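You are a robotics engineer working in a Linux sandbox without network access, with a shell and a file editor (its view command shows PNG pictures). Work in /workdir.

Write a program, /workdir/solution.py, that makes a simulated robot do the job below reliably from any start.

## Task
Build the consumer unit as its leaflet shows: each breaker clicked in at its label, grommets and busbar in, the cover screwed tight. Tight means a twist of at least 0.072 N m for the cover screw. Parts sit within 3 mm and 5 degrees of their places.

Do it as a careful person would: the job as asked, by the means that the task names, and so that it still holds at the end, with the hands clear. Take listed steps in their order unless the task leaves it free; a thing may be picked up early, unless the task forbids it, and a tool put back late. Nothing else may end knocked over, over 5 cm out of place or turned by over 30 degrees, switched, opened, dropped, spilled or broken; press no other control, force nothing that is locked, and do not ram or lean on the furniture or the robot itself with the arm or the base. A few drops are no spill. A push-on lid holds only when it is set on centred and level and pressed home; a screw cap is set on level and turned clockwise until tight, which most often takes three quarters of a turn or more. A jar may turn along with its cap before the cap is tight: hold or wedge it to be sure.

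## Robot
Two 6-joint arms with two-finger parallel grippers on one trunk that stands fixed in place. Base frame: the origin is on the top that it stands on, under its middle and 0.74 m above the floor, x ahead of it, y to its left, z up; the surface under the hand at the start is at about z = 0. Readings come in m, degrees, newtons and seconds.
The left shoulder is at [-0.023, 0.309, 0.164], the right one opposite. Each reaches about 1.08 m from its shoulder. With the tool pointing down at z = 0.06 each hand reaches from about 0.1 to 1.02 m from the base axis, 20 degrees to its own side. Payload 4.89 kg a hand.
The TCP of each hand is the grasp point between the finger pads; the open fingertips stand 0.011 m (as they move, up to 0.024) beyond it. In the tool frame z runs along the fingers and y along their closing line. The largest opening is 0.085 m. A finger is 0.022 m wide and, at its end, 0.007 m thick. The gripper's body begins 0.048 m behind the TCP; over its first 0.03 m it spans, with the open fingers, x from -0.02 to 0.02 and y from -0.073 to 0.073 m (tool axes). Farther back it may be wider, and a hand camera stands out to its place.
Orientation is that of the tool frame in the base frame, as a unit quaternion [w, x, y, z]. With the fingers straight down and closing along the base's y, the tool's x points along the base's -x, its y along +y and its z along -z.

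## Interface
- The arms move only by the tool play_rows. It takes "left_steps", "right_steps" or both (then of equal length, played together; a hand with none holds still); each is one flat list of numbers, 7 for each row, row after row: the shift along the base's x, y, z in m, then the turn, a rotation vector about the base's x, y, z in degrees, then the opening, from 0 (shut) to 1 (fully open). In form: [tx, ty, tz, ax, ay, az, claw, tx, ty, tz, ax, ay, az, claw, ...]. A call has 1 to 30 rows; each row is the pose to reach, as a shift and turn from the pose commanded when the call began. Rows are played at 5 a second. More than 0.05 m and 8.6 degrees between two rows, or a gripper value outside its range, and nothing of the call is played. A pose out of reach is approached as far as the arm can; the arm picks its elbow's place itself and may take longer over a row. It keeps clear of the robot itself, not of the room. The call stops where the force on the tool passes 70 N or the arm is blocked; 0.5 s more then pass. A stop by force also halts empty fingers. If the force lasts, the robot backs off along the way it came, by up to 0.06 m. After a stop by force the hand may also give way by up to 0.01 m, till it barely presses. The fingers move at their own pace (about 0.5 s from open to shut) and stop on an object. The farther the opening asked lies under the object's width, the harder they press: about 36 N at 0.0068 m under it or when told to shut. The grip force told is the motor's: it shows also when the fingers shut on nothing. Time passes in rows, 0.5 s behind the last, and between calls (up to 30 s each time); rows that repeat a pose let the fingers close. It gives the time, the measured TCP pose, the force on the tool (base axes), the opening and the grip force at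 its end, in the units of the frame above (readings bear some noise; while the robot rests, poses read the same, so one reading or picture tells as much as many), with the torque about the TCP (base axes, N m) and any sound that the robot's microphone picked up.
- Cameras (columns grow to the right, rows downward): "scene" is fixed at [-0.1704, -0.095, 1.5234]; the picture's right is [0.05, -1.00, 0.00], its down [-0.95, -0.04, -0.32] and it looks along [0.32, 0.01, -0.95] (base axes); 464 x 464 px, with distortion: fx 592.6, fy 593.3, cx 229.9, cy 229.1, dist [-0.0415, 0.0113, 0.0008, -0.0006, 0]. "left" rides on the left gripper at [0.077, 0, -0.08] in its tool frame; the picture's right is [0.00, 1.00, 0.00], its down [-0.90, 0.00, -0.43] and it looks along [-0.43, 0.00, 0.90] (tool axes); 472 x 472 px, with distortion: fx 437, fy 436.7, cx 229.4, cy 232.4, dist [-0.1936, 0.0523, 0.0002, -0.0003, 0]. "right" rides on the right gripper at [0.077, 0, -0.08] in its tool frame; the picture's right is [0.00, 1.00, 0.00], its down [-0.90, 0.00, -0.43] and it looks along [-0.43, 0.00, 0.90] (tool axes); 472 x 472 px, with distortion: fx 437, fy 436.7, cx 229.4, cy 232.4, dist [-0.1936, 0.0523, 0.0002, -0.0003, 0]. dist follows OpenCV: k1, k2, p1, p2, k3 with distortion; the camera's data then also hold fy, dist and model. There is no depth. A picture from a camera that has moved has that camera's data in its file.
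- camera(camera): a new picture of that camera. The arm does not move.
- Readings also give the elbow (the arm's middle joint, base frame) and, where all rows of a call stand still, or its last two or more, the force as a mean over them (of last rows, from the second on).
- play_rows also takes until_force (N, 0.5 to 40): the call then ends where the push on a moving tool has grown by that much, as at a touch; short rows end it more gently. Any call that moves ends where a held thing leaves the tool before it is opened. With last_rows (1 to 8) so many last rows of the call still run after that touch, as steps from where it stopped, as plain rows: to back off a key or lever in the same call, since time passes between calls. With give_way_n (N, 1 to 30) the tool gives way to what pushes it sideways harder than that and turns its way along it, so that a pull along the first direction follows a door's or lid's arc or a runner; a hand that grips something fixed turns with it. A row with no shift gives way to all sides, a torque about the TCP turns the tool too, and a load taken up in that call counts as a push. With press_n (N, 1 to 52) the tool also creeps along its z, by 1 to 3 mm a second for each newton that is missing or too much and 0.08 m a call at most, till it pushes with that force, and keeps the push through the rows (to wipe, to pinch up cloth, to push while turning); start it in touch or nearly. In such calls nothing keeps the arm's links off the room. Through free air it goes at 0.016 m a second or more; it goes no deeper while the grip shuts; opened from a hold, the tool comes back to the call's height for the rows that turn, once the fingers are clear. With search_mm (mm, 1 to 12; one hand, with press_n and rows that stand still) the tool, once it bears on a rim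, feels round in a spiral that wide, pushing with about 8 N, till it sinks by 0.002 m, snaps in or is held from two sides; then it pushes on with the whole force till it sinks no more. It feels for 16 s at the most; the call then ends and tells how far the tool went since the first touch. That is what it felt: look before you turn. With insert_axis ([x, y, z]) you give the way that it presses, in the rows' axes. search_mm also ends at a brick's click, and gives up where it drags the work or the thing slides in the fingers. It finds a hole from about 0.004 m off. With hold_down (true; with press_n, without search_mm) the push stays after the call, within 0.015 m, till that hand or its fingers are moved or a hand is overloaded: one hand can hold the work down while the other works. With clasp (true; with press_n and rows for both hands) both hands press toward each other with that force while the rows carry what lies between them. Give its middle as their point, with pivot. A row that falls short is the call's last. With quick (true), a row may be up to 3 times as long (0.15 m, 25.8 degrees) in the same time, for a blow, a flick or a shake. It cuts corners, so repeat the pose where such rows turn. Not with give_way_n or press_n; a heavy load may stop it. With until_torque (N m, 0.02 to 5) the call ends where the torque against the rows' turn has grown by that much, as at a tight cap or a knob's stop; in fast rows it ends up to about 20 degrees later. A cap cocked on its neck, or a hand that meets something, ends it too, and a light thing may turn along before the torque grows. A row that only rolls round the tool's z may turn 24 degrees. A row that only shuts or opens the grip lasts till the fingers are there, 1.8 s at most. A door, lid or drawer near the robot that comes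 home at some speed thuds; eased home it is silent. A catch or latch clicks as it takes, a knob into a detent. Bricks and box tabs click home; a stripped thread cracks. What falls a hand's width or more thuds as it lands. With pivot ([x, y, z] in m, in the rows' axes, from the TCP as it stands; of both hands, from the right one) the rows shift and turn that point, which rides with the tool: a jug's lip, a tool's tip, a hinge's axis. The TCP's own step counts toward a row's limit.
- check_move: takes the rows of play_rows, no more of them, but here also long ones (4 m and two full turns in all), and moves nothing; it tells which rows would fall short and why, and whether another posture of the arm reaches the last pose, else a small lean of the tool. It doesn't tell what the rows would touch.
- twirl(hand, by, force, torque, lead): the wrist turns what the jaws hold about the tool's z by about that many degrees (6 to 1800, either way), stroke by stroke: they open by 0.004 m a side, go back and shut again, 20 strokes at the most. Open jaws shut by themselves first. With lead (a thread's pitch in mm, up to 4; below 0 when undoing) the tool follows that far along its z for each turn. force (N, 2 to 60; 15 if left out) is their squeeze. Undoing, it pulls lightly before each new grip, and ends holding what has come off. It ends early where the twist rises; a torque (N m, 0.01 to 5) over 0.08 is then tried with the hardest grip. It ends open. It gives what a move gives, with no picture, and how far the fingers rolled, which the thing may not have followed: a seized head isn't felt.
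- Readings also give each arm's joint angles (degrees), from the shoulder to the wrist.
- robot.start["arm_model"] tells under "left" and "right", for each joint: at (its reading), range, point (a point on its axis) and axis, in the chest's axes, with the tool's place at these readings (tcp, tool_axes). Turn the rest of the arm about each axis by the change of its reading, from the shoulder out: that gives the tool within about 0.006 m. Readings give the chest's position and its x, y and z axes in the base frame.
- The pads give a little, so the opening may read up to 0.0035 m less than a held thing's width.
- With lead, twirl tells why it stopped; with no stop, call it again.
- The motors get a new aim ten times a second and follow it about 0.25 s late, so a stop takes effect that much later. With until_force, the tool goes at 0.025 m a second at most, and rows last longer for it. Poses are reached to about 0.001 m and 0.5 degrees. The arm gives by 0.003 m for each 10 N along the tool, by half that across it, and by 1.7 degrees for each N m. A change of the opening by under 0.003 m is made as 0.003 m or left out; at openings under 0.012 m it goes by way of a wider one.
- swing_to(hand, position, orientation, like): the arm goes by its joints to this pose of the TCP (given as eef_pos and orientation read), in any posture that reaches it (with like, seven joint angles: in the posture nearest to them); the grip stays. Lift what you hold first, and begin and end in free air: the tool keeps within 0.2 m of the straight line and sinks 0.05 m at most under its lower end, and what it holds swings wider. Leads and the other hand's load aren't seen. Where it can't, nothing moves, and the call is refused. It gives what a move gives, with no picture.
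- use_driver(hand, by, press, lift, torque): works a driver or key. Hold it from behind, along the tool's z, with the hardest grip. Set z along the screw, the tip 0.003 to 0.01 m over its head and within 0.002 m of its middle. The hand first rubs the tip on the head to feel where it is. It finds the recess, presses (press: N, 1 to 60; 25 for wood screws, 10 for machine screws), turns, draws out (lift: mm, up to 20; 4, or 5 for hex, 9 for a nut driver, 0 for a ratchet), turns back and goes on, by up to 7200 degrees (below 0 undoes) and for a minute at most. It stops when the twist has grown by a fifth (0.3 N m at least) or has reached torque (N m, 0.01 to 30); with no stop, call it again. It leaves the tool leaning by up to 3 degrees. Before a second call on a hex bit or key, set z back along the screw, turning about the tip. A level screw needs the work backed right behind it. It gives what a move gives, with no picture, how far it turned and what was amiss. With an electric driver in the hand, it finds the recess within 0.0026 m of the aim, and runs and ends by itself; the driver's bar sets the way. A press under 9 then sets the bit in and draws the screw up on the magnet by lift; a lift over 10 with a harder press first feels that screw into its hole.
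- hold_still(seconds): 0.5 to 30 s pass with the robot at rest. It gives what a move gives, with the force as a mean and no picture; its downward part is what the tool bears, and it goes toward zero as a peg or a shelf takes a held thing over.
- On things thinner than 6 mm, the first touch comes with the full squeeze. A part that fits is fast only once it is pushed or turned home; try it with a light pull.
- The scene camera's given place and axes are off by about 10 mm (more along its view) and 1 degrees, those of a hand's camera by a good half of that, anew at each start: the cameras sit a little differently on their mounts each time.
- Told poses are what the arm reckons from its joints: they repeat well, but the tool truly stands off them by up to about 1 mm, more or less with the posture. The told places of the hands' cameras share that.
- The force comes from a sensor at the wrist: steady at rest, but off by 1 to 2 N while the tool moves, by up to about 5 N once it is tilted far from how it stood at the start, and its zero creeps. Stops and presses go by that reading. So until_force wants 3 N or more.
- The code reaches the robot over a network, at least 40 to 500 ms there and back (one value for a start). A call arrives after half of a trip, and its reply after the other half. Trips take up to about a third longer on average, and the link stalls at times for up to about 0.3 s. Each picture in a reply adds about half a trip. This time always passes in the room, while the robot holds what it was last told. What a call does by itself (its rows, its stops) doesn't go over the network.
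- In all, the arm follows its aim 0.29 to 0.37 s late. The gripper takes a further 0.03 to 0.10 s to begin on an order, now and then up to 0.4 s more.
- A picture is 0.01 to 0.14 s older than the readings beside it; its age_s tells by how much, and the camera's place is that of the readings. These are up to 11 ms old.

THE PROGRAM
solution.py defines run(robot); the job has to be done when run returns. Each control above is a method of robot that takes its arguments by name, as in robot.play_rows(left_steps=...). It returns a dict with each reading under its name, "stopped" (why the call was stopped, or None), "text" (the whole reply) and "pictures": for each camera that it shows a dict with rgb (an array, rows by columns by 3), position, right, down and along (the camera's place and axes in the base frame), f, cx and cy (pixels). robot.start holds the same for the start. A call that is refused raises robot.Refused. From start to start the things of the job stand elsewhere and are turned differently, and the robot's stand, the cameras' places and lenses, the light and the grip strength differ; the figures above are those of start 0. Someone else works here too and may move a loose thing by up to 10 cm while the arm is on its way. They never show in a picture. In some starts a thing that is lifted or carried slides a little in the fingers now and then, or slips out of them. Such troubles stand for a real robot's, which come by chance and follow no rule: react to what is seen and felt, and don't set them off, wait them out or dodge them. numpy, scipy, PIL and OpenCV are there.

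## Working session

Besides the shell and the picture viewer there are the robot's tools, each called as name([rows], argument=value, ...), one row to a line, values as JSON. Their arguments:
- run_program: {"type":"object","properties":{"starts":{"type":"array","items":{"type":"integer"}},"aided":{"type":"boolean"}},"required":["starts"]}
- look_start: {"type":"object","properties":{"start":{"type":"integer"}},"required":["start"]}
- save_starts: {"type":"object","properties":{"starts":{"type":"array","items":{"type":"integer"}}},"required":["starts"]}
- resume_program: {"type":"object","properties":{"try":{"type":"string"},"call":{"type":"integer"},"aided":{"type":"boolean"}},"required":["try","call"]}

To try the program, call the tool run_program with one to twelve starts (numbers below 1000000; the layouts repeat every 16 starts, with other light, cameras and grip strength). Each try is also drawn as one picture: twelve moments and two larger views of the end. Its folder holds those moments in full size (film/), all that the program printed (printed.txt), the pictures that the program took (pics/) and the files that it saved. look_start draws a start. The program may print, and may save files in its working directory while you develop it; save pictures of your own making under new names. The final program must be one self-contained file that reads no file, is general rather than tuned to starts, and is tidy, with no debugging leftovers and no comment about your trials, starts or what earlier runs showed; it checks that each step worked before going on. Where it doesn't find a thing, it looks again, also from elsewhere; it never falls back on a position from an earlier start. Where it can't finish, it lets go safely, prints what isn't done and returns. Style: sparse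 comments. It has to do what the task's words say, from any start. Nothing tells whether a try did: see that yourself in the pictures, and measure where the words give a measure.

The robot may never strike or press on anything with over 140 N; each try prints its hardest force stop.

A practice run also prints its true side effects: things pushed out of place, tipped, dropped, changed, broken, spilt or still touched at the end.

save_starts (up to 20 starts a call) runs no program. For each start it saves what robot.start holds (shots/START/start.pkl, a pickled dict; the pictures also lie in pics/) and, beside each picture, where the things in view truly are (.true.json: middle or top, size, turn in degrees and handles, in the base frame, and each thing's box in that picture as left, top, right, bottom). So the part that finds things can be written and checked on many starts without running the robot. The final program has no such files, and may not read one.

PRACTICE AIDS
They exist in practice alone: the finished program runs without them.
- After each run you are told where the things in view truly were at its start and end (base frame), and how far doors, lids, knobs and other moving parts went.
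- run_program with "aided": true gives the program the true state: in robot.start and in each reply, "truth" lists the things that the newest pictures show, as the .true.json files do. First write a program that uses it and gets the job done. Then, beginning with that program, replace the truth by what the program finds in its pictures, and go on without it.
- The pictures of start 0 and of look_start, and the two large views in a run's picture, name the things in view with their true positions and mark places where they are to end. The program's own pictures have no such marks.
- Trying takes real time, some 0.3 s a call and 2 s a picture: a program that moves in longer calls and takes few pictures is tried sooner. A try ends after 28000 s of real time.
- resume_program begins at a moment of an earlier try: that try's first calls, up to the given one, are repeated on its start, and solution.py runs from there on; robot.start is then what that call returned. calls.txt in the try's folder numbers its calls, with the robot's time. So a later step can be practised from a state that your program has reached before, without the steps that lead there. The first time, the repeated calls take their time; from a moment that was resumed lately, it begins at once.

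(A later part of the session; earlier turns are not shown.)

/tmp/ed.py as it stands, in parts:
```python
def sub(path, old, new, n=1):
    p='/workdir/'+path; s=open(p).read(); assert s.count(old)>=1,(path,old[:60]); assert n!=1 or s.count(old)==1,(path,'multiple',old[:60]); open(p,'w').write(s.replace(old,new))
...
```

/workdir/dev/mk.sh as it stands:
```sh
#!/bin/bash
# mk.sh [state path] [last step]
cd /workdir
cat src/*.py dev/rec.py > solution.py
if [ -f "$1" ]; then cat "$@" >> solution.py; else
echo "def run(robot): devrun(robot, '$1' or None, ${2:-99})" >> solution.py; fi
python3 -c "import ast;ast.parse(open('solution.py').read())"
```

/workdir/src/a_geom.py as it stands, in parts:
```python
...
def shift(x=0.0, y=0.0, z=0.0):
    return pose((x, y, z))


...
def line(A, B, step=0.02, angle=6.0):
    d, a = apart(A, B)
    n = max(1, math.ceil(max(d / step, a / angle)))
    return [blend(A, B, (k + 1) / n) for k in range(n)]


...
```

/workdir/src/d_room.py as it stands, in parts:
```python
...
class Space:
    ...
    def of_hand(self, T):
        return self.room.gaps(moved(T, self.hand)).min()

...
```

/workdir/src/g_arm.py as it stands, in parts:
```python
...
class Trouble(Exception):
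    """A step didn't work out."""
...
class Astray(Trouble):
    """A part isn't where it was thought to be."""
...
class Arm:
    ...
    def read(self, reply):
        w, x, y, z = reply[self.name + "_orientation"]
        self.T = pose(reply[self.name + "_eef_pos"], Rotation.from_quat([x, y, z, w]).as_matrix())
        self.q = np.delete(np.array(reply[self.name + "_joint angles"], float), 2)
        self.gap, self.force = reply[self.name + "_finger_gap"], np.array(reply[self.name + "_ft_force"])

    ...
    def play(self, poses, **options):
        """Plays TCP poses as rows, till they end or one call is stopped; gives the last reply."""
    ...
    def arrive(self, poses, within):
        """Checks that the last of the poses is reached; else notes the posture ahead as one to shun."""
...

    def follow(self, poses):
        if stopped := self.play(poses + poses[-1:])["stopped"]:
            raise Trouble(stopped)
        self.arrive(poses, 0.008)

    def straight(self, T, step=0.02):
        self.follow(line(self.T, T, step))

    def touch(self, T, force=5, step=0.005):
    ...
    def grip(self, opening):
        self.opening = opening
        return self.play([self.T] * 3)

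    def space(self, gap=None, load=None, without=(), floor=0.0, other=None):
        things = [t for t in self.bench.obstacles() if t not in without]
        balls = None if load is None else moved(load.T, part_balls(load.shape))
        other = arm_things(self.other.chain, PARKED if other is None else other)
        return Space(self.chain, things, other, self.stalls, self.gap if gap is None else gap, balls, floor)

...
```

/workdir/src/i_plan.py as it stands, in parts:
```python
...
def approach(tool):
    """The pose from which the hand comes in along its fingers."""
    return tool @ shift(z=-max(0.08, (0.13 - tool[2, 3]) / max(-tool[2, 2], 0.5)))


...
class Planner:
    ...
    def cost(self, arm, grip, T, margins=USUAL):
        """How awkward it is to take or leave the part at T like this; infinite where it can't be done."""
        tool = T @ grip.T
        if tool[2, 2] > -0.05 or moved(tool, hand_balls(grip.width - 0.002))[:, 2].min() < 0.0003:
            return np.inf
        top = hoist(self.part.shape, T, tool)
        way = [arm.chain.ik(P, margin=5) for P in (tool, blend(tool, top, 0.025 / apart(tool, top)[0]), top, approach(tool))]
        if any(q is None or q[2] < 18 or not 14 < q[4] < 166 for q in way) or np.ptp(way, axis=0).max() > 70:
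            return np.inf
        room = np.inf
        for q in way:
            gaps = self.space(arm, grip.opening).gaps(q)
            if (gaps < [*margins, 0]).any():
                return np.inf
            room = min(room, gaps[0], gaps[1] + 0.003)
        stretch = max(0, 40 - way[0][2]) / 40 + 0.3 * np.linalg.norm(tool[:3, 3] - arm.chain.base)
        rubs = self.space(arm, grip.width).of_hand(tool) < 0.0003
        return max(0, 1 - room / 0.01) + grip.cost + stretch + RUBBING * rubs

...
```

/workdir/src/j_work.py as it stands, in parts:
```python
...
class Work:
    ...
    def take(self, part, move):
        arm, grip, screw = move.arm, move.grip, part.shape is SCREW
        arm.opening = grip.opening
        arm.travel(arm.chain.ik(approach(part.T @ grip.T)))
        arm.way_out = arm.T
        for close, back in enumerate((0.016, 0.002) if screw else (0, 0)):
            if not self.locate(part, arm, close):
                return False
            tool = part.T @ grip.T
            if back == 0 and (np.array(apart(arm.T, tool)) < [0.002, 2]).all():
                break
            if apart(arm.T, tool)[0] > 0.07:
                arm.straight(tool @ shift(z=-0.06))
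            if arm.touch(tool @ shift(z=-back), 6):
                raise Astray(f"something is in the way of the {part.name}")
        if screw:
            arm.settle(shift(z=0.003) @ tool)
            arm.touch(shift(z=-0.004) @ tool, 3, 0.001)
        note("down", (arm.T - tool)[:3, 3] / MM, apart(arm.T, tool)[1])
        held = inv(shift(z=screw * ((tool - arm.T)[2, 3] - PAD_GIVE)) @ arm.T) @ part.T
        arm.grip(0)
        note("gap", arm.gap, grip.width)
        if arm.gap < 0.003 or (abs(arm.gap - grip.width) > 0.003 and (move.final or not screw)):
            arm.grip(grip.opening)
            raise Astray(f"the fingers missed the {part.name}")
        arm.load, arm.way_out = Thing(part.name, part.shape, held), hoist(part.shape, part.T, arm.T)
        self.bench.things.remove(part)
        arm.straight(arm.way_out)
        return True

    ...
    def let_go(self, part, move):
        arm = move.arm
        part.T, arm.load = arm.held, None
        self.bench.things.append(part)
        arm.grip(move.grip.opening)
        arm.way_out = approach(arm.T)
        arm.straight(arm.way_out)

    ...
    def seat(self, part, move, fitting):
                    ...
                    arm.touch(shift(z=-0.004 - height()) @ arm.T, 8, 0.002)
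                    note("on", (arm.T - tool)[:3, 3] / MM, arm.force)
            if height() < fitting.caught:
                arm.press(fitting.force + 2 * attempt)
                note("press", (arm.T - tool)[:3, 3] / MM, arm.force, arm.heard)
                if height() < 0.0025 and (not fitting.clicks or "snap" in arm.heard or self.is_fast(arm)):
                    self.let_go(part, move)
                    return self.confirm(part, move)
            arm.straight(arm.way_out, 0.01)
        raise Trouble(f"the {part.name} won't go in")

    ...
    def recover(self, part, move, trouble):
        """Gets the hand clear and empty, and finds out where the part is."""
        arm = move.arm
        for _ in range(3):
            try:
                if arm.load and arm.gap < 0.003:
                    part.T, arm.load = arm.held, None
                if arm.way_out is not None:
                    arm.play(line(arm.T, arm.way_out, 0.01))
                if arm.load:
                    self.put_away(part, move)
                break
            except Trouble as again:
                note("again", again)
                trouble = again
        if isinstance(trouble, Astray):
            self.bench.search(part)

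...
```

View /workdir/v/a.png

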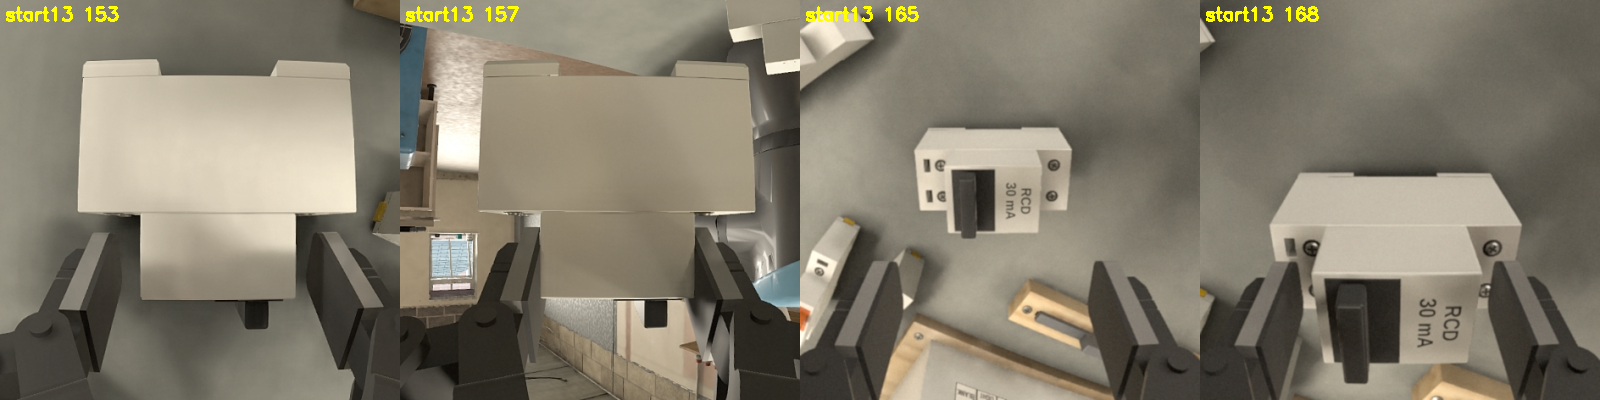

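```bash
cd /workdir && cat /tmp/ed.py && python3 - <<'E'
exec(open('/tmp/ed.py').read())
sub('src/i_plan.py','''        stretch = max(0, 40''','''        if min(self.space(arm, grip.opening).of_hand(P) for end in (top, approach(tool)) for P in line(tool, end, 0.015)) < margins[0]:
            return np.inf
        stretch = max(0, 40''')
sub('src/g_arm.py','''    def follow(self, poses):
        if stopped := self.play(poses + poses[-1:])["stopped"]:
            raise Trouble(stopped)
        self.arrive(poses, 0.008)

    def straight(self, T, step=0.02):
        self.follow(line(self.T, T, step))
''','''    def follow(self, poses, **options):
        if stopped := self.play(poses + poses[-1:], **options)["stopped"]:
            raise Trouble(stopped)
        self.arrive(poses, 0.008)

    def straight(self, T, step=0.01):
        self.follow(line(self.T, T, step), until_force=20)

    def withdraw(self):
        """Gets out by the way that was planned, or else straight up; tells whether it did."""
        return self.way_out is None or any(not self.play(line(self.T, T, 0.01), until_force=30)["stopped"]
                                           for T in (self.way_out, shift(z=0.08) @ self.T))
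''')
sub('src/j_work.py','''                if arm.way_out is not None:
                    arm.play(line(arm.T, arm.way_out, 0.01))
                if arm.load:
''','''                if not arm.withdraw() and arm.load:
                    trouble = Astray(f"the {part.name} is stuck")
                    self.let_go(part, move)
                if arm.load:
''')
sub('src/j_work.py','arm.straight(arm.way_out, 0.01)','arm.straight(arm.way_out)')
E
cat src/h_bench.py src/k_run.py src/f_parts.py
```

```text
def sub(path, old, new, n=1):
    p='/workdir/'+path; s=open(p).read(); assert s.count(old)>=1,(path,old[:60]); assert n!=1 or s.count(old)==1,(path,'multiple',old[:60]); open(p,'w').write(s.replace(old,new))
def subf(path, name, new):
    """replace a method (4 indent) or function by name"""
    import re
    p='/workdir/'+path; s=open(p).read()
    m=re.search(r'^( *)def '+name+r'\(.*?(?=^\n*\1(?:def |@|class )|^\n*(?:def |class |# ---|[A-Z_, ]+ = )|\Z)',s,re.S|re.M)
    m=re.search(r'^( *)def '+name+r'\(.*\n(?:(?:\1 .*)?\n)*',s,re.M); assert m,name
    old=m.group(0).rstrip('\n')+'\n'; open(p,'w').write(s[:m.start()]+new.strip('\n')+'\n'+s[m.start()+len(old):])


# ---------------------------------------------------------------- what is on the table

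NEARBY, WIDE = spread((6, 6, 0.4), (0.4, 0.4, 5)), (14, 8, 4, 3, 2, 2)


def block_out(x, y, height):
    return Thing("unseen", Shape([box("grey", x, y, (0, height))], 10000), pose())


def misfits(parts, T, views, others):
    """How unlike each of these parts of one kind the thing at T is; breakers differ by their levers."""
    if parts[0].paint is None:
        return [0] * len(parts)
    shape = breaker_shape(BREAKERS[parts[0].paint][1], "red")
    levers = [contrast(tones(shape, place, views, others), "red", "white") for place in (T, T @ HALF_TURN)]
    return [(max if part.paint == "white" else min)(unlikeness(lever, part.paint) for lever in levers) for part in parts]


def fit_part(part, T, views, others, loyalty=0.0, **options):
    """Like fit, but whichever way round the part shows best; the other way has to win by loyalty."""
    fits = [fit(part.shape, place, views, others=others, **options) for place in part.look_alikes(T)]
    return max(fits, key=lambda f: (f[1] - 0.4) * f[2] + loyalty * (f is fits[0]))


class Bench:
    """The robot, and what it knows of the table."""

    def __init__(self, robot):
        self.robot = robot
        self.arms = [Arm(self, name) for name in HANDS]
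        self.things, self.lost, self.specks, self.shunned, self.floor = [], inventory(), [], [], 0.27
        self.unseen = [block_out((710, 1500), 1500, 420)] + [Thing("foot", FLANGE, pose(a.chain.base)) for a in self.arms]
        self.stands = [MAST[0]] + [Thing("foot", FOOT, pose(arm.chain.base)) for arm in self.arms]

    def obstacles(self):
        return self.things + self.unseen

    def named(self, name):
        return [t for t in self.things if t.name == name]

    def besides(self, *things):
        return [t for t in self.things if t not in things]

    def find_box(self):
        for arm in self.arms:
            for x, y in itertools.product((0.35, 0.2, 0.5), (0, -0.22, 0.22, -0.44, 0.44)):
                view = arm.look_at((x, y, 0), 0.46, angles((10, 25)))
                if view is not None:
                    T, score, count = spot_box(view, np.array([x, y]), 0.1, pose(), 180)
                    if score > 0.6 and count > 200:
                        return T
        raise Trouble("the box is nowhere to be seen")

    def calibrate(self, arm, T):
        views, side = [], np.sign(arm.chain.base[1])
        for sights in (((110, 25), (45, 45), (0, 5), (-45, 45), (-110, 25)), ((80, 15), (20, 30), (-20, 30), (-80, 15))):
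            for yaw, lean in sights:
                views.append(arm.look_at(T[:3, 3] + 0.04 * Z, 0.36, angles((lean, 25), side * yaw + np.array([-20, 0, 20]))))
            views = [v for v in views if v]
            arm.box, score = calibrate(arm.mount, T, views)
            if score > 0.55:
                return views
        raise Trouble(f"the {arm.name} camera's pictures of the box don't agree")

    def sights(self, arm, shifted):
        """Points that this hand looks at to scan its side of the table."""
        points = [self.centre + [x, y, 0] for k, y in enumerate(np.linspace(-0.42, 0.42, 7))
                  for x in ((-0.22, 0.05), (0.05, -0.22))[k % 2]]
        own = points[6:] if arm.name == "left" else points[:6][::-1]
        return [p + shifted * np.array([0.05, 0.03, 0]) for p in own]

    def scan(self, arm, k=0):
        leans = ((0, 15, 30), (20, 30, 5), (30, 15, 0))[k]
        return [v for v in (arm.look_at(p, 0.41, angles(leans)) for p in self.sights(arm, (0, 1, -1)[k])) if v]

    def survey(self):
        T, views = self.find_box(), []
        self.centre = T[:3, 3] * [1, 1, 0]
        self.area = np.array([(-0.06, self.centre[1] - 0.58), (0.67, self.centre[1] + 0.62)])
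        for arm in self.arms:
            views += self.calibrate(arm, T) + self.scan(arm)
            T = arm.box
        self.box = Thing("box", BASE, blend(self.arms[0].box, self.arms[1].box, 0.5))
        self.things = [self.box]
        for k in range(3):
            views += [view for arm in self.arms[::-1] if k for view in self.scan(arm, k)]
            survey = Survey(views, *self.area)
            self.take_stock(survey, k)
            if not self.lost:
                break
        self.insist()
        self.specks, self.labels = self.likely_screws(survey, 4), self.read_labels(views)
        self.fence()

    def insist(self):
        self.lost = [part for part in self.lost if part.kind.grips]
        if self.lost:
            raise Trouble("can't find the " + " and the ".join(part.name for part in self.lost))

    def fence(self):
        """From here on the hands may go low, except beyond what has been looked at."""
        for (_, y), s in zip(self.area, (-1, 1)):
            self.unseen += [block_out((160, 1500), (y / MM, s * 2000), 70),
                            block_out((440, 1500), (y / MM - s * 40, s * 2000), 275),
                            block_out(1500, (s * max(abs(y) / MM + 150, 720), s * 2000), 200)]
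        self.floor = 0.1

    def place(self, part, T):
        part.T = T
        self.lost.remove(part)
        self.things.append(part)

    def take_stock(self, survey, depth):
        """Places the lost things that the survey shows, the large ones first; depth is 0 for the first survey."""
        def add(*names, **options):
            lost = {KINDS[name]: [part for part in self.lost if part.kind is KINDS[name]] for name in names}
            wanted = [(kind, kind.plain, kind.guesses(depth), len(parts)) for kind, parts in lost.items() if parts]
            found = survey.pick_out(wanted, self.things + self.stands, depth > 0, **options)
            for kind, parts in lost.items():
                seen = [t for t in found if t.name is kind]
                others = [self.things + [t for t in found if t is not thing] for thing in seen]
                costs = [misfits(parts, thing.T, survey.views, rest) for thing, rest in zip(seen, others)]
                for i, k in zip(*linear_sum_assignment(np.reshape(costs, (len(seen), len(parts))))):
                    T = seen[i].T
                    self.place(parts[k], T if kind.twin is None else fit_part(parts[k], T, survey.views, others[i], reaches=(3, 2))[0])

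        survey.forget(self.things if depth else [])
        for name in ("cover", "rack", "holder"):
            add(name, least=0.65)
        survey.forget(self.things)
        add("leaflet")
        add("block")
        for block, driver in itertools.product(self.named("block"), [p for p in self.lost if p.name == "driver"]):
            T, score, _ = fit_part(driver, block.T @ driver.kind.rests[0], survey.views, self.things, reaches=(3, 2))
            note("driver", score)
            if score > 0.4:
                self.place(driver, T)
        survey.forget(self.things if depth else self.named("leaflet") + self.named("driver"))
        add(1, 2, least=0.58)
        if not depth:
            self.things += survey.foreign(self.things + self.stands)
        survey.forget(self.things)
        add("grommet", "busbar", hints=self.slots(), least=0.53)

    def slots(self):
        """Where grommets and busbar may stand in their rack."""
        places = [("grommet", shift(x, 0, 0.008)) for x in (-0.14, -0.08, -0.02)] + [("busbar", shift(0.1, 0, 0.0075))]
        return [(KINDS[name], T @ place) for rack in self.named("rack") for T in (rack.T, rack.T @ HALF_TURN) for name, place in places]

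    def likely_screws(self, survey, most):
        survey.forget(self.things + self.stands)
        specks = [p for _, p in survey.specks(most + 8)]
        return [p for p in specks if ((p[:2] > self.area[0] + 0.06) & (p[:2] < self.area[1] - 0.06)).all()][:most]

    def look_round(self, point, distance, count, others=()):
        """Pictures of a point from several sides."""
        views = []
        arms = sorted(self.arms, key=lambda a: abs(np.linalg.norm(point - a.chain.base) - 0.45) + 0.15 * a.parked)
        for farther, arm in itertools.product((0, 0.1), arms):
            yaws = range(-180, 180, 15)
            while len(views) < count and (view := arm.look_at(point, distance + farther, angles((20, 35, 5, 50), yaws), others)):
                views.append(view)
                yaws = [yaw for yaw in yaws if abs(wrap(yaw + 180 - heading(arm.T[:3, 0]))) > 55]
        return views

    def surveys(self, part):
        """Ever wider looks at the table, from where the part was last."""
        if part.T is not None:
            middle, views = part.middle * [1, 1, 0], []
            for distance in (0.32, 0.46):
                views += self.look_round(middle, distance, 3)
                yield Survey(views, middle[:2] - distance / 2, middle[:2] + distance / 2)
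        views = []
        for k in (1, 2):
            views += [view for arm in sorted(self.arms, key=lambda a: a.parked) for view in self.scan(arm, k)]
            yield Survey(views, *self.area)

    def has_left(self, thing, views):
        """Whether the pictures that show its place all fail to show the thing."""
        scores = []
        for view in views:
            _, score, count = fit(thing.shape, thing.T, [view], NEARBY, reaches=WIDE[1:], others=self.besides(thing))
            scores += [score] if count > 50 else []
            if max(scores, default=0) > 0.48:
                return False
        note("gone?", thing.name, np.array(scores + [0]))
        return len(scores) > 1

    def search(self, part):
        """Finds a part that has gone astray, and any other that is seen to have moved."""
        self.things, self.lost = self.besides(part), [part]
        if part.shape is SCREW and self.find_screw(part, self.specks if part.T is None else [part.middle]):
            return
        for k, survey in enumerate(self.surveys(part)):
            for thing in [t for t in self.things if isinstance(t, Part) and not t.done and t.shape not in (SCREW, LEAFLET_BULK)]:
                if self.has_left(thing, survey.views):
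                    self.things.remove(thing)
                    self.lost.append(thing)
            if any(thing.shape is not SCREW for thing in self.lost):
                self.take_stock(survey, 1 + k)
            if part.shape is SCREW and part in self.lost:
                self.find_screw(part, self.likely_screws(survey, 3))
            note("search", len(survey.views), [t.name for t in self.lost], part.middle if part.T is not None else "", part.T[2, :3] if part.T is not None else "")
            if not any(thing.kind.grips for thing in self.lost):
                break
        self.insist()

    def find_screw(self, screw, specks):
        """Has a close look at one speck after the other."""
        for speck in specks:
            self.specks = [p for p in self.specks if np.linalg.norm(p - speck) > 0.008]
            views = self.look_round(speck, 0.22, 2, self.things)
            T, score = lying_screw(speck, views, self.things, 12) if views else (None, 0)
            note("speck", speck, score)
            if score > 0.66:
                self.place(screw, T)
                return True
        return False

    def read_labels(self, views):
        """The middle of each breaker's place along the rail, by the colours of the label strip."""
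        paints, ways, costs = [p for p in BREAKERS for _ in range(BREAKERS[p][1])], np.arange(-81, 82, 18) * MM, []
        for x in ways:
            P = carry(self.box.T, [(x, 0.072, 0.044), (x, 0.072, 0.0505)])
            facing = [v for v in views if unit(v.T[:3, 3] - P[0]) @ self.box.T[:3, 1] < -0.3 and v.sees(P, [self.box]).all()]
            if not facing:
                raise Trouble("the labels can't be read")
            ratio = np.median([np.log(np.divide(*(v.sample(v.project(P))[:, 0] + 1))) for v in facing], 0)
            costs.append([unlikeness(ratio, p) for p in paints])
        labels = np.array(paints)[linear_sum_assignment(costs)[1]]
        return {BREAKERS[p][0]: ways[labels == p].mean() for p in BREAKERS}


# ---------------------------------------------------------------- the job

def steps(bench):
    """The leaflet's steps in their order, as (what is to be done, how)."""
    work = Work(bench)

    def grommet():
        part = next(t for t in bench.named("grommet") if not t.done)
        work.install(part, [shift(x, NOTCH_Y, NOTCH_Z) for x in NOTCHES], Fitting([(0, 0, 35)], 26, 24))

    def breaker(name):
        x = bench.labels[name]
        over = 69 if x > 0.07 else 11
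        work.install(bench.named(name)[0], [shift(x, 0, RAIL_Z)], Fitting([(2, 0, over), (0, 0, over - 1)], 3.3, 22, True))

    def busbar():
        ways = [bench.labels[name] for paint, (name, width) in BREAKERS.items() if width == 1 and paint != "white"]
        x = np.mean(ways) + np.sign(bench.labels[BREAKERS["black"][0]] - np.mean(ways)) * 0.009
        work.install(bench.named("busbar")[0], [shift(x, SLOT_Y, SLOT_Z)], Fitting([(0, 0, 13)], 6, 24))

    def cover():
        work.install(bench.named("cover")[0], [shift(z=RIM_Z)], Fitting([(0, 0, 18)], 3, 8))

    def screw():
        part = Part("screw", 24)
        bench.search(part)
        work.install(part, [shift(x, 0, LID_Z + STANDING) for x in HOLES])

    return ([("finding the parts", bench.survey)] + [(f"grommet {k + 1}", grommet) for k in range(3)]
            + [(name, functools.partial(breaker, name)) for name, _ in BREAKERS.values()]
            + [("busbar", busbar), ("cover", cover), ("screw 1", screw), ("screw 2", screw), ("tightening", work.tighten)])


def run(robot):
    bench = Bench(robot)
    to_do = steps(bench)
    try:
        while to_do:
            to_do[0][1]()
            to_do.pop(0)
        print("The consumer unit is built.")
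    except (Trouble, robot.Refused) as trouble:
        print(f"Stopped: {trouble}. Not done: {', '.join(name for name, _ in to_do)}.")
    Work(bench).clear_hands()


# ---------------------------------------------------------------- the parts and the ways to hold them

HALF_TURN = turn(rz(180))
RAIL_Z, SLOT_Y, SLOT_Z, NOTCH_Y, NOTCH_Z, RIM_Z, LID_Z = np.array([17.2, -35, 54.5, 73.45, 51.5, 82.7, 86.3]) * MM
NOTCHES, HOLES = np.array([-60, 0, 60]) * MM, np.array([-104, 104]) * MM
BREAKERS = {"red": ("main switch", 2), "black": ("earth leakage breaker", 2), "purple": ("oven breaker", 1),
            "yellow": ("hob breaker", 1), "blue": ("socket breaker", 1), "orange": ("fan breaker", 1),
            "green": ("lighting breaker", 1), "white": ("blanking piece", 1)}


def resting(shape, R):
    return pose((0, 0, -(shape.corners @ R[2]).min()), R)


class Grip:
    """The TCP's pose on a part, the width that it holds, and the opening that it comes and goes with."""

    def __init__(self, T, width, opening, cost, final):
        self.T, self.width, self.opening, self.cost, self.final = T, width, opening, cost, final


def grips(across, width, spares, tips, cost=0.0, final=False, ahead=-Z):
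    """tips holds (the middle of the fingertips in mm, the hand's lean from ahead about the closing line)."""
    found = []
    for (tip, lean), (k, spare), side in itertools.product(tips, enumerate(spares), (1, -1)):
        R = aiming(from_rotvec(math.radians(lean) * across) @ ahead, side * across)
        T = pose(np.array(tip) * MM - tip_reach(width * MM - 0.002) * R[:, 2], R)
        found.append(Grip(T, width * MM, (width + 2 * spare) * MM, cost + 0.3 * k + final * abs(lean) / 20, final))
    return found


def leaning(leans, low):
    """Fingertips that lean both ways, with their lower corner at this height."""
    return [((0, 0, low + 11 * math.sin(math.radians(a))), s * a) for a in leans for s in (-1, 1)]


class Kind:
    """rests are the ways to lie on the table, the usual ones first; after the turn twin, a part looks much the same."""

    def __init__(self, plain, rests, holds=(), usual=1, twin=None):
        self.plain, self.rests, self.grips, self.usual, self.twin = plain, rests, holds, usual, twin

    def guesses(self, depth):
        """Ways to lie, ever less likely: the usual ones, all of them, and leaning on something."""
        leans = [tilt(a) for tilt in (rx, ry) for a in (-22, 22, 45) if depth > 1 and self.grips]
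        return self.rests[:None if depth else self.usual] + [resting(self.plain, R @ T[:3, :3]) for T in self.rests for R in leans]


def breaker_kind(ways):
    plain = breaker_shape(ways, None)
    holds = grips(Y, 44.2, (9, 5), [((x, 0, 49), 0) for x in ((-4, 4) if ways == 1 else (0,))], final=True)
    holds += grips(Y, 44.2, (9, 5), leaning((25, 45, 60, 90), 48.5))
    holds += grips(X, 18 * ways - 0.5, (7,), [((0, 0, 44), 0)] + leaning((25, 50), 42), 0.5)
    for s, end in itertools.product((-1, 1), repeat=2):
        holds += grips(Z, 45.5, (8,), [((0, 36 * end, 22.75), a) for a in (0, -30 * s * end)], 1.0, ahead=s * X)
    return Kind(plain, [resting(plain, R) for R in (rz(0), ry(90), rx(90))], holds, ways, HALF_TURN)


def grommet_kind():
    holds = grips(Y, 9, (8, 4), [((0, 0, 14), 0)], final=True)
    holds += grips(Y, 9, (8, 4), [((x, 0, 18), 0) for x in (-5, 0, 5)], 0.5, True)
    holds += grips(Y, 9, (8, 4), leaning((25, 45), 12) + leaning((25,), 17) + [((0, 0, 12), a) for a in (-135, 135)])
    holds += grips(X, 34, (7,), [((0, 0, 16), 0)] + [((0, s * y, z), -s * a) for s in (-1, 1)
                                                     for y, z, a in ((4.3, 12, 45), (-3.4, 15, 90))], 0.5)
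    rests = [resting(GROMMET, R) for R in (rz(0), rx(90), ry(90), rx(180))]
    return Kind(GROMMET, rests, holds, twin=rests[3])


def busbar_kind():
    def tab(*tips):
        return [((0, s * y, z), -s * a) for y, z, a in tips for s in (-1, 1)]

    holds = grips(X, 21.4, (7,), tab((3, 16, 0), (3.5, 18, 20), (5.4, 15.6, 35)), final=True)
    holds += grips(X, 21.4, (7,), tab((-3.4, 26.5, 90), (1, 20, 65)))
    return Kind(BUSBAR, [pose(), resting(BUSBAR, rx(90))], holds, 2)


def screw_kind():
    """In a tight place the hand leans, with a corner of the fingertips at the screw, and may be turned askew."""
    def cornered(x, across):
        edge = 11 * np.cross(Z, across)
        return [([x, 0, 0.5] + np.sign(a) * from_rotvec(math.radians(a) * across) @ edge, a)
                for a in (0, -15, 15, -30, 30, -40, 40, -50, 50, -60, 60)]

    holds = [grip for grip in grips(Y, 8.9, (5,), [((8, 0, 0.5), 0)], final=True) if grip.T[0, 0] > 0]
    for askew in range(-75, 91, 15):
        across, (x, width, spares) = rz(askew) @ Y, (1.6, 8.9, (5, 3.5)) if abs(askew) < 45 else (-4.5, 4.6, (11,))
        holds += grips(across, width, spares, cornered(x, across), 0.3 + abs(askew) / 30)
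    for grip in holds:
        grip.T = inv(SCREW_LYING) @ grip.T
    return Kind(SCREW, [SCREW_LYING], holds)


KINDS = {
    1: breaker_kind(1), 2: breaker_kind(2), "grommet": grommet_kind(), "busbar": busbar_kind(), "screw": screw_kind(),
    "cover": Kind(COVER, [shift(z=0.006)], grips(Y, 11, (5,), [((0, 36.95, 7), 0)], final=True), twin=HALF_TURN),
    "driver": Kind(DRIVER, [shift(z=0.006)], grips(Y, 42, (12,), [((0, 0, 185), 0)], final=True), twin=HALF_TURN),
    "rack": Kind(RACK, [pose()]), "holder": Kind(HOLDER, [pose()]), "block": Kind(BLOCK, [pose()]),
    "leaflet": Kind(LEAFLET, [pose((0, 0, 0.005), rx(55))]),
}


class Part(Thing):
    """A thing of the job. In its place it may stand in so many ways, evenly turned about z."""

    def __init__(self, name, ways=1, kind=None, shape=None, paint=None):
        self.kind, self.ways, self.paint, self.done = KINDS[kind or name], ways, paint, False
        super().__init__(name, shape or self.kind.plain, None)

    def look_alikes(self, T):
        return [T] if self.kind.twin is None or self.paint == "white" else [T, T @ self.kind.twin]


def inventory():
    parts = [Part(name, 1 + (paint == "white"), width, None if paint == "white" else breaker_shape(width, paint), paint)
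             for paint, (name, width) in BREAKERS.items()]
    parts += [Part(name, 2) for name in ("grommet", "grommet", "grommet", "busbar")]
    parts += [Part(name) for name in ("cover", "rack", "holder", "block")]
    return parts + [Part("leaflet", shape=LEAFLET_BULK), Part("driver", 12)]
```

```bash
cd /workdir && dev/mk.sh && cd dev && cat t_plan.py && export OMP_NUM_THREADS=1 OPENBLAS_NUM_THREADS=1 && (timeout 550 python3 t_plan.py 0 1 2 3 4 5 6 7 > /tmp/p1.txt 2>&1 & timeout 550 python3 t_plan.py 8 9 10 11 12 13 14 15 > /tmp/p2.txt 2>&1; wait); cut -c1-260 /tmp/p1.txt /tmp/p2.txt | head -120
```

```text
from t_det import *
def fresh(s):
    return load_state(glob.glob(f'/workdir/dev/state_inv{s}_0.pkl')[0])
def lean(g):
    a=round(math.degrees(math.acos(np.clip(-g.T[2,2],-1,1)))); return 'xyz'[np.abs(g.T[:3,1]).argmax()].replace('y','')+str(a or '')
def todo(b):
    L=b.labels; out=[]
    for g,x in zip(b.named('grommet'),NOTCHES): out.append((g,[shift(x,NOTCH_Y,NOTCH_Z)]))
    for n,x in L.items(): out.append((b.named(n)[0],[shift(x,0,RAIL_Z)]))
    out.append((b.named('busbar')[0],[shift(.018,SLOT_Y,SLOT_Z)]))
    out.append((b.named('cover')[0],[shift(z=RIM_Z)]))
    return out
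if __name__=='__main__':
  for s in map(int,sys.argv[1:]):
    b=fresh(s); t=time.time(); o=[]; W=Work(b)
    for p,places in todo(b):
        w=p.name[:4]
        for k in range(5):
            try: th,m=W.plan(p,places,[])
            except Trouble: w+=':NONE'; break
            w+=':'+('' if th is p else '['+th.name[:4]+']')+f'{m.arm.name[0]}{lean(m.grip)}'+(f'({m.cost:.1f})' if m.final and m.cost>2.5 else '')
            if m.final: break
            th.T=m.target
        p.T=b.box.T@places[0]; p.done=True; o.append(w)
    d=b.named('driver')[0]; m=Planner(b,d).next_move([shift(z=LID_Z+.015)],USUAL)
    w='driver:'+(m.arm.name[0] if m else 'NONE')
    if m:
        for x in HOLES: w+=f' {len(Planner(b,d).endings([shift(x,0,LID_Z+.015)],[(m.arm,m.grip)]))}'
    print(s,' '.join(o),w,'%.0f s'%(time.time()-t),flush=True)
0 grom:l grom:l grom:l main:r90:r60:r eart:r60:r oven:r25:r hob :r sock:r fan :r ligh:r blan:l busb:lx20(2.6) cove:l driver:r 12 11 15 s
1 grom:l25:l grom:l grom:r main:rz90:l60:r eart:l90:r45:l oven:r hob :r sock:r fan :r ligh:r blan:r busb:rx cove:l driver:r 12 11 15 s
2 grom:r grom:l grom:l main:r60:r eart:r45:r oven:l hob :r sock:r fan :r ligh:r blan:l busb:rx20(2.6) cove:l driver:r 12 11 11 s
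3 grom:l grom:l grom:l main:lz90:r60:r eart:lz90:l60:l oven:r hob :r sock:r fan :r ligh:r blan:r busb:lx20(2.6) cove:l driver:r 12 11 13 s
4 grom:l grom:l45:l grom:r main:r60:r eart:r90:l60:l oven:r hob :r sock:r fan :l ligh:r blan:l busb:rx cove:l driver:r 12 11 14 s
5 grom:l25:r grom:l grom:l main:r90:r60:r eart:l90:r45:r oven:r hob :r sock:r fan :r ligh:r blan:l busb:rx cove:l driver:r 12 11 16 s
6 grom:r grom:l grom:r45:l main:r90:l45:r eart:r90:r25:r oven:r hob :r sock:r fan :l ligh:r blan:l busb:rx20(2.6) cove:l driver:r 12 11 16 s
7 grom:r grom:l grom:l main:r90:l45:r eart:l60:r oven:r hob :r sock:r fan :l ligh:r blan:r busb:lx cove:l driver:r 12 11 12 s
8 grom:r grom:l grom:l main:l60:l eart:r60:r oven:l hob :r sock:r fan :r ligh:r blan:l busb:rx90:rx35(4.0) cove:l driver:r 12 11 13 s
9 grom:l grom:r grom:l main:r60:l eart:l60:r oven:l hob :r sock:r fan :r ligh:r blan:l busb:rx90:rx35(4.0) cove:l driver:r 12 11 15 s
10 grom:l grom:r grom:l25:l main:r90:r60:r eart:r oven:l hob :r sock:r fan :r ligh:r blan:r busb:rx cove:l driver:r 12 11 12 s
11 grom:l grom:r grom:r main:r90:l45:r eart:r45:r oven:r hob :r sock:r fan :l ligh:r blan:l busb:rx35(4.2) cove:l driver:r 12 11 11 s
12 grom:l grom:l45:l grom:l main:r eart:l45:r oven:r25:r hob :r sock:r fan :r ligh:r blan:r busb:rx35(4.1) cove:l driver:r 12 11 15 s
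13 grom:l grom:l grom:l main:rz90:r60:r eart:l60:r oven:l hob :r sock:r fan :r ligh:r blan:l busb:rx cove:l driver:r 12 11 14 s
14 grom:r25:r grom:r grom:r main:r eart:lz90:l45:r oven:r45:l hob :r sock:r fan :rx25:l ligh:r blan:r busb:lx cove:r driver:r 11 11 15 s
15 grom:r25:l grom:l grom:l main:r eart:l60:r oven:l hob :r sock:l fan :r ligh:r blan:l busb:rx cove:l driver:r 12 11 14 s
```

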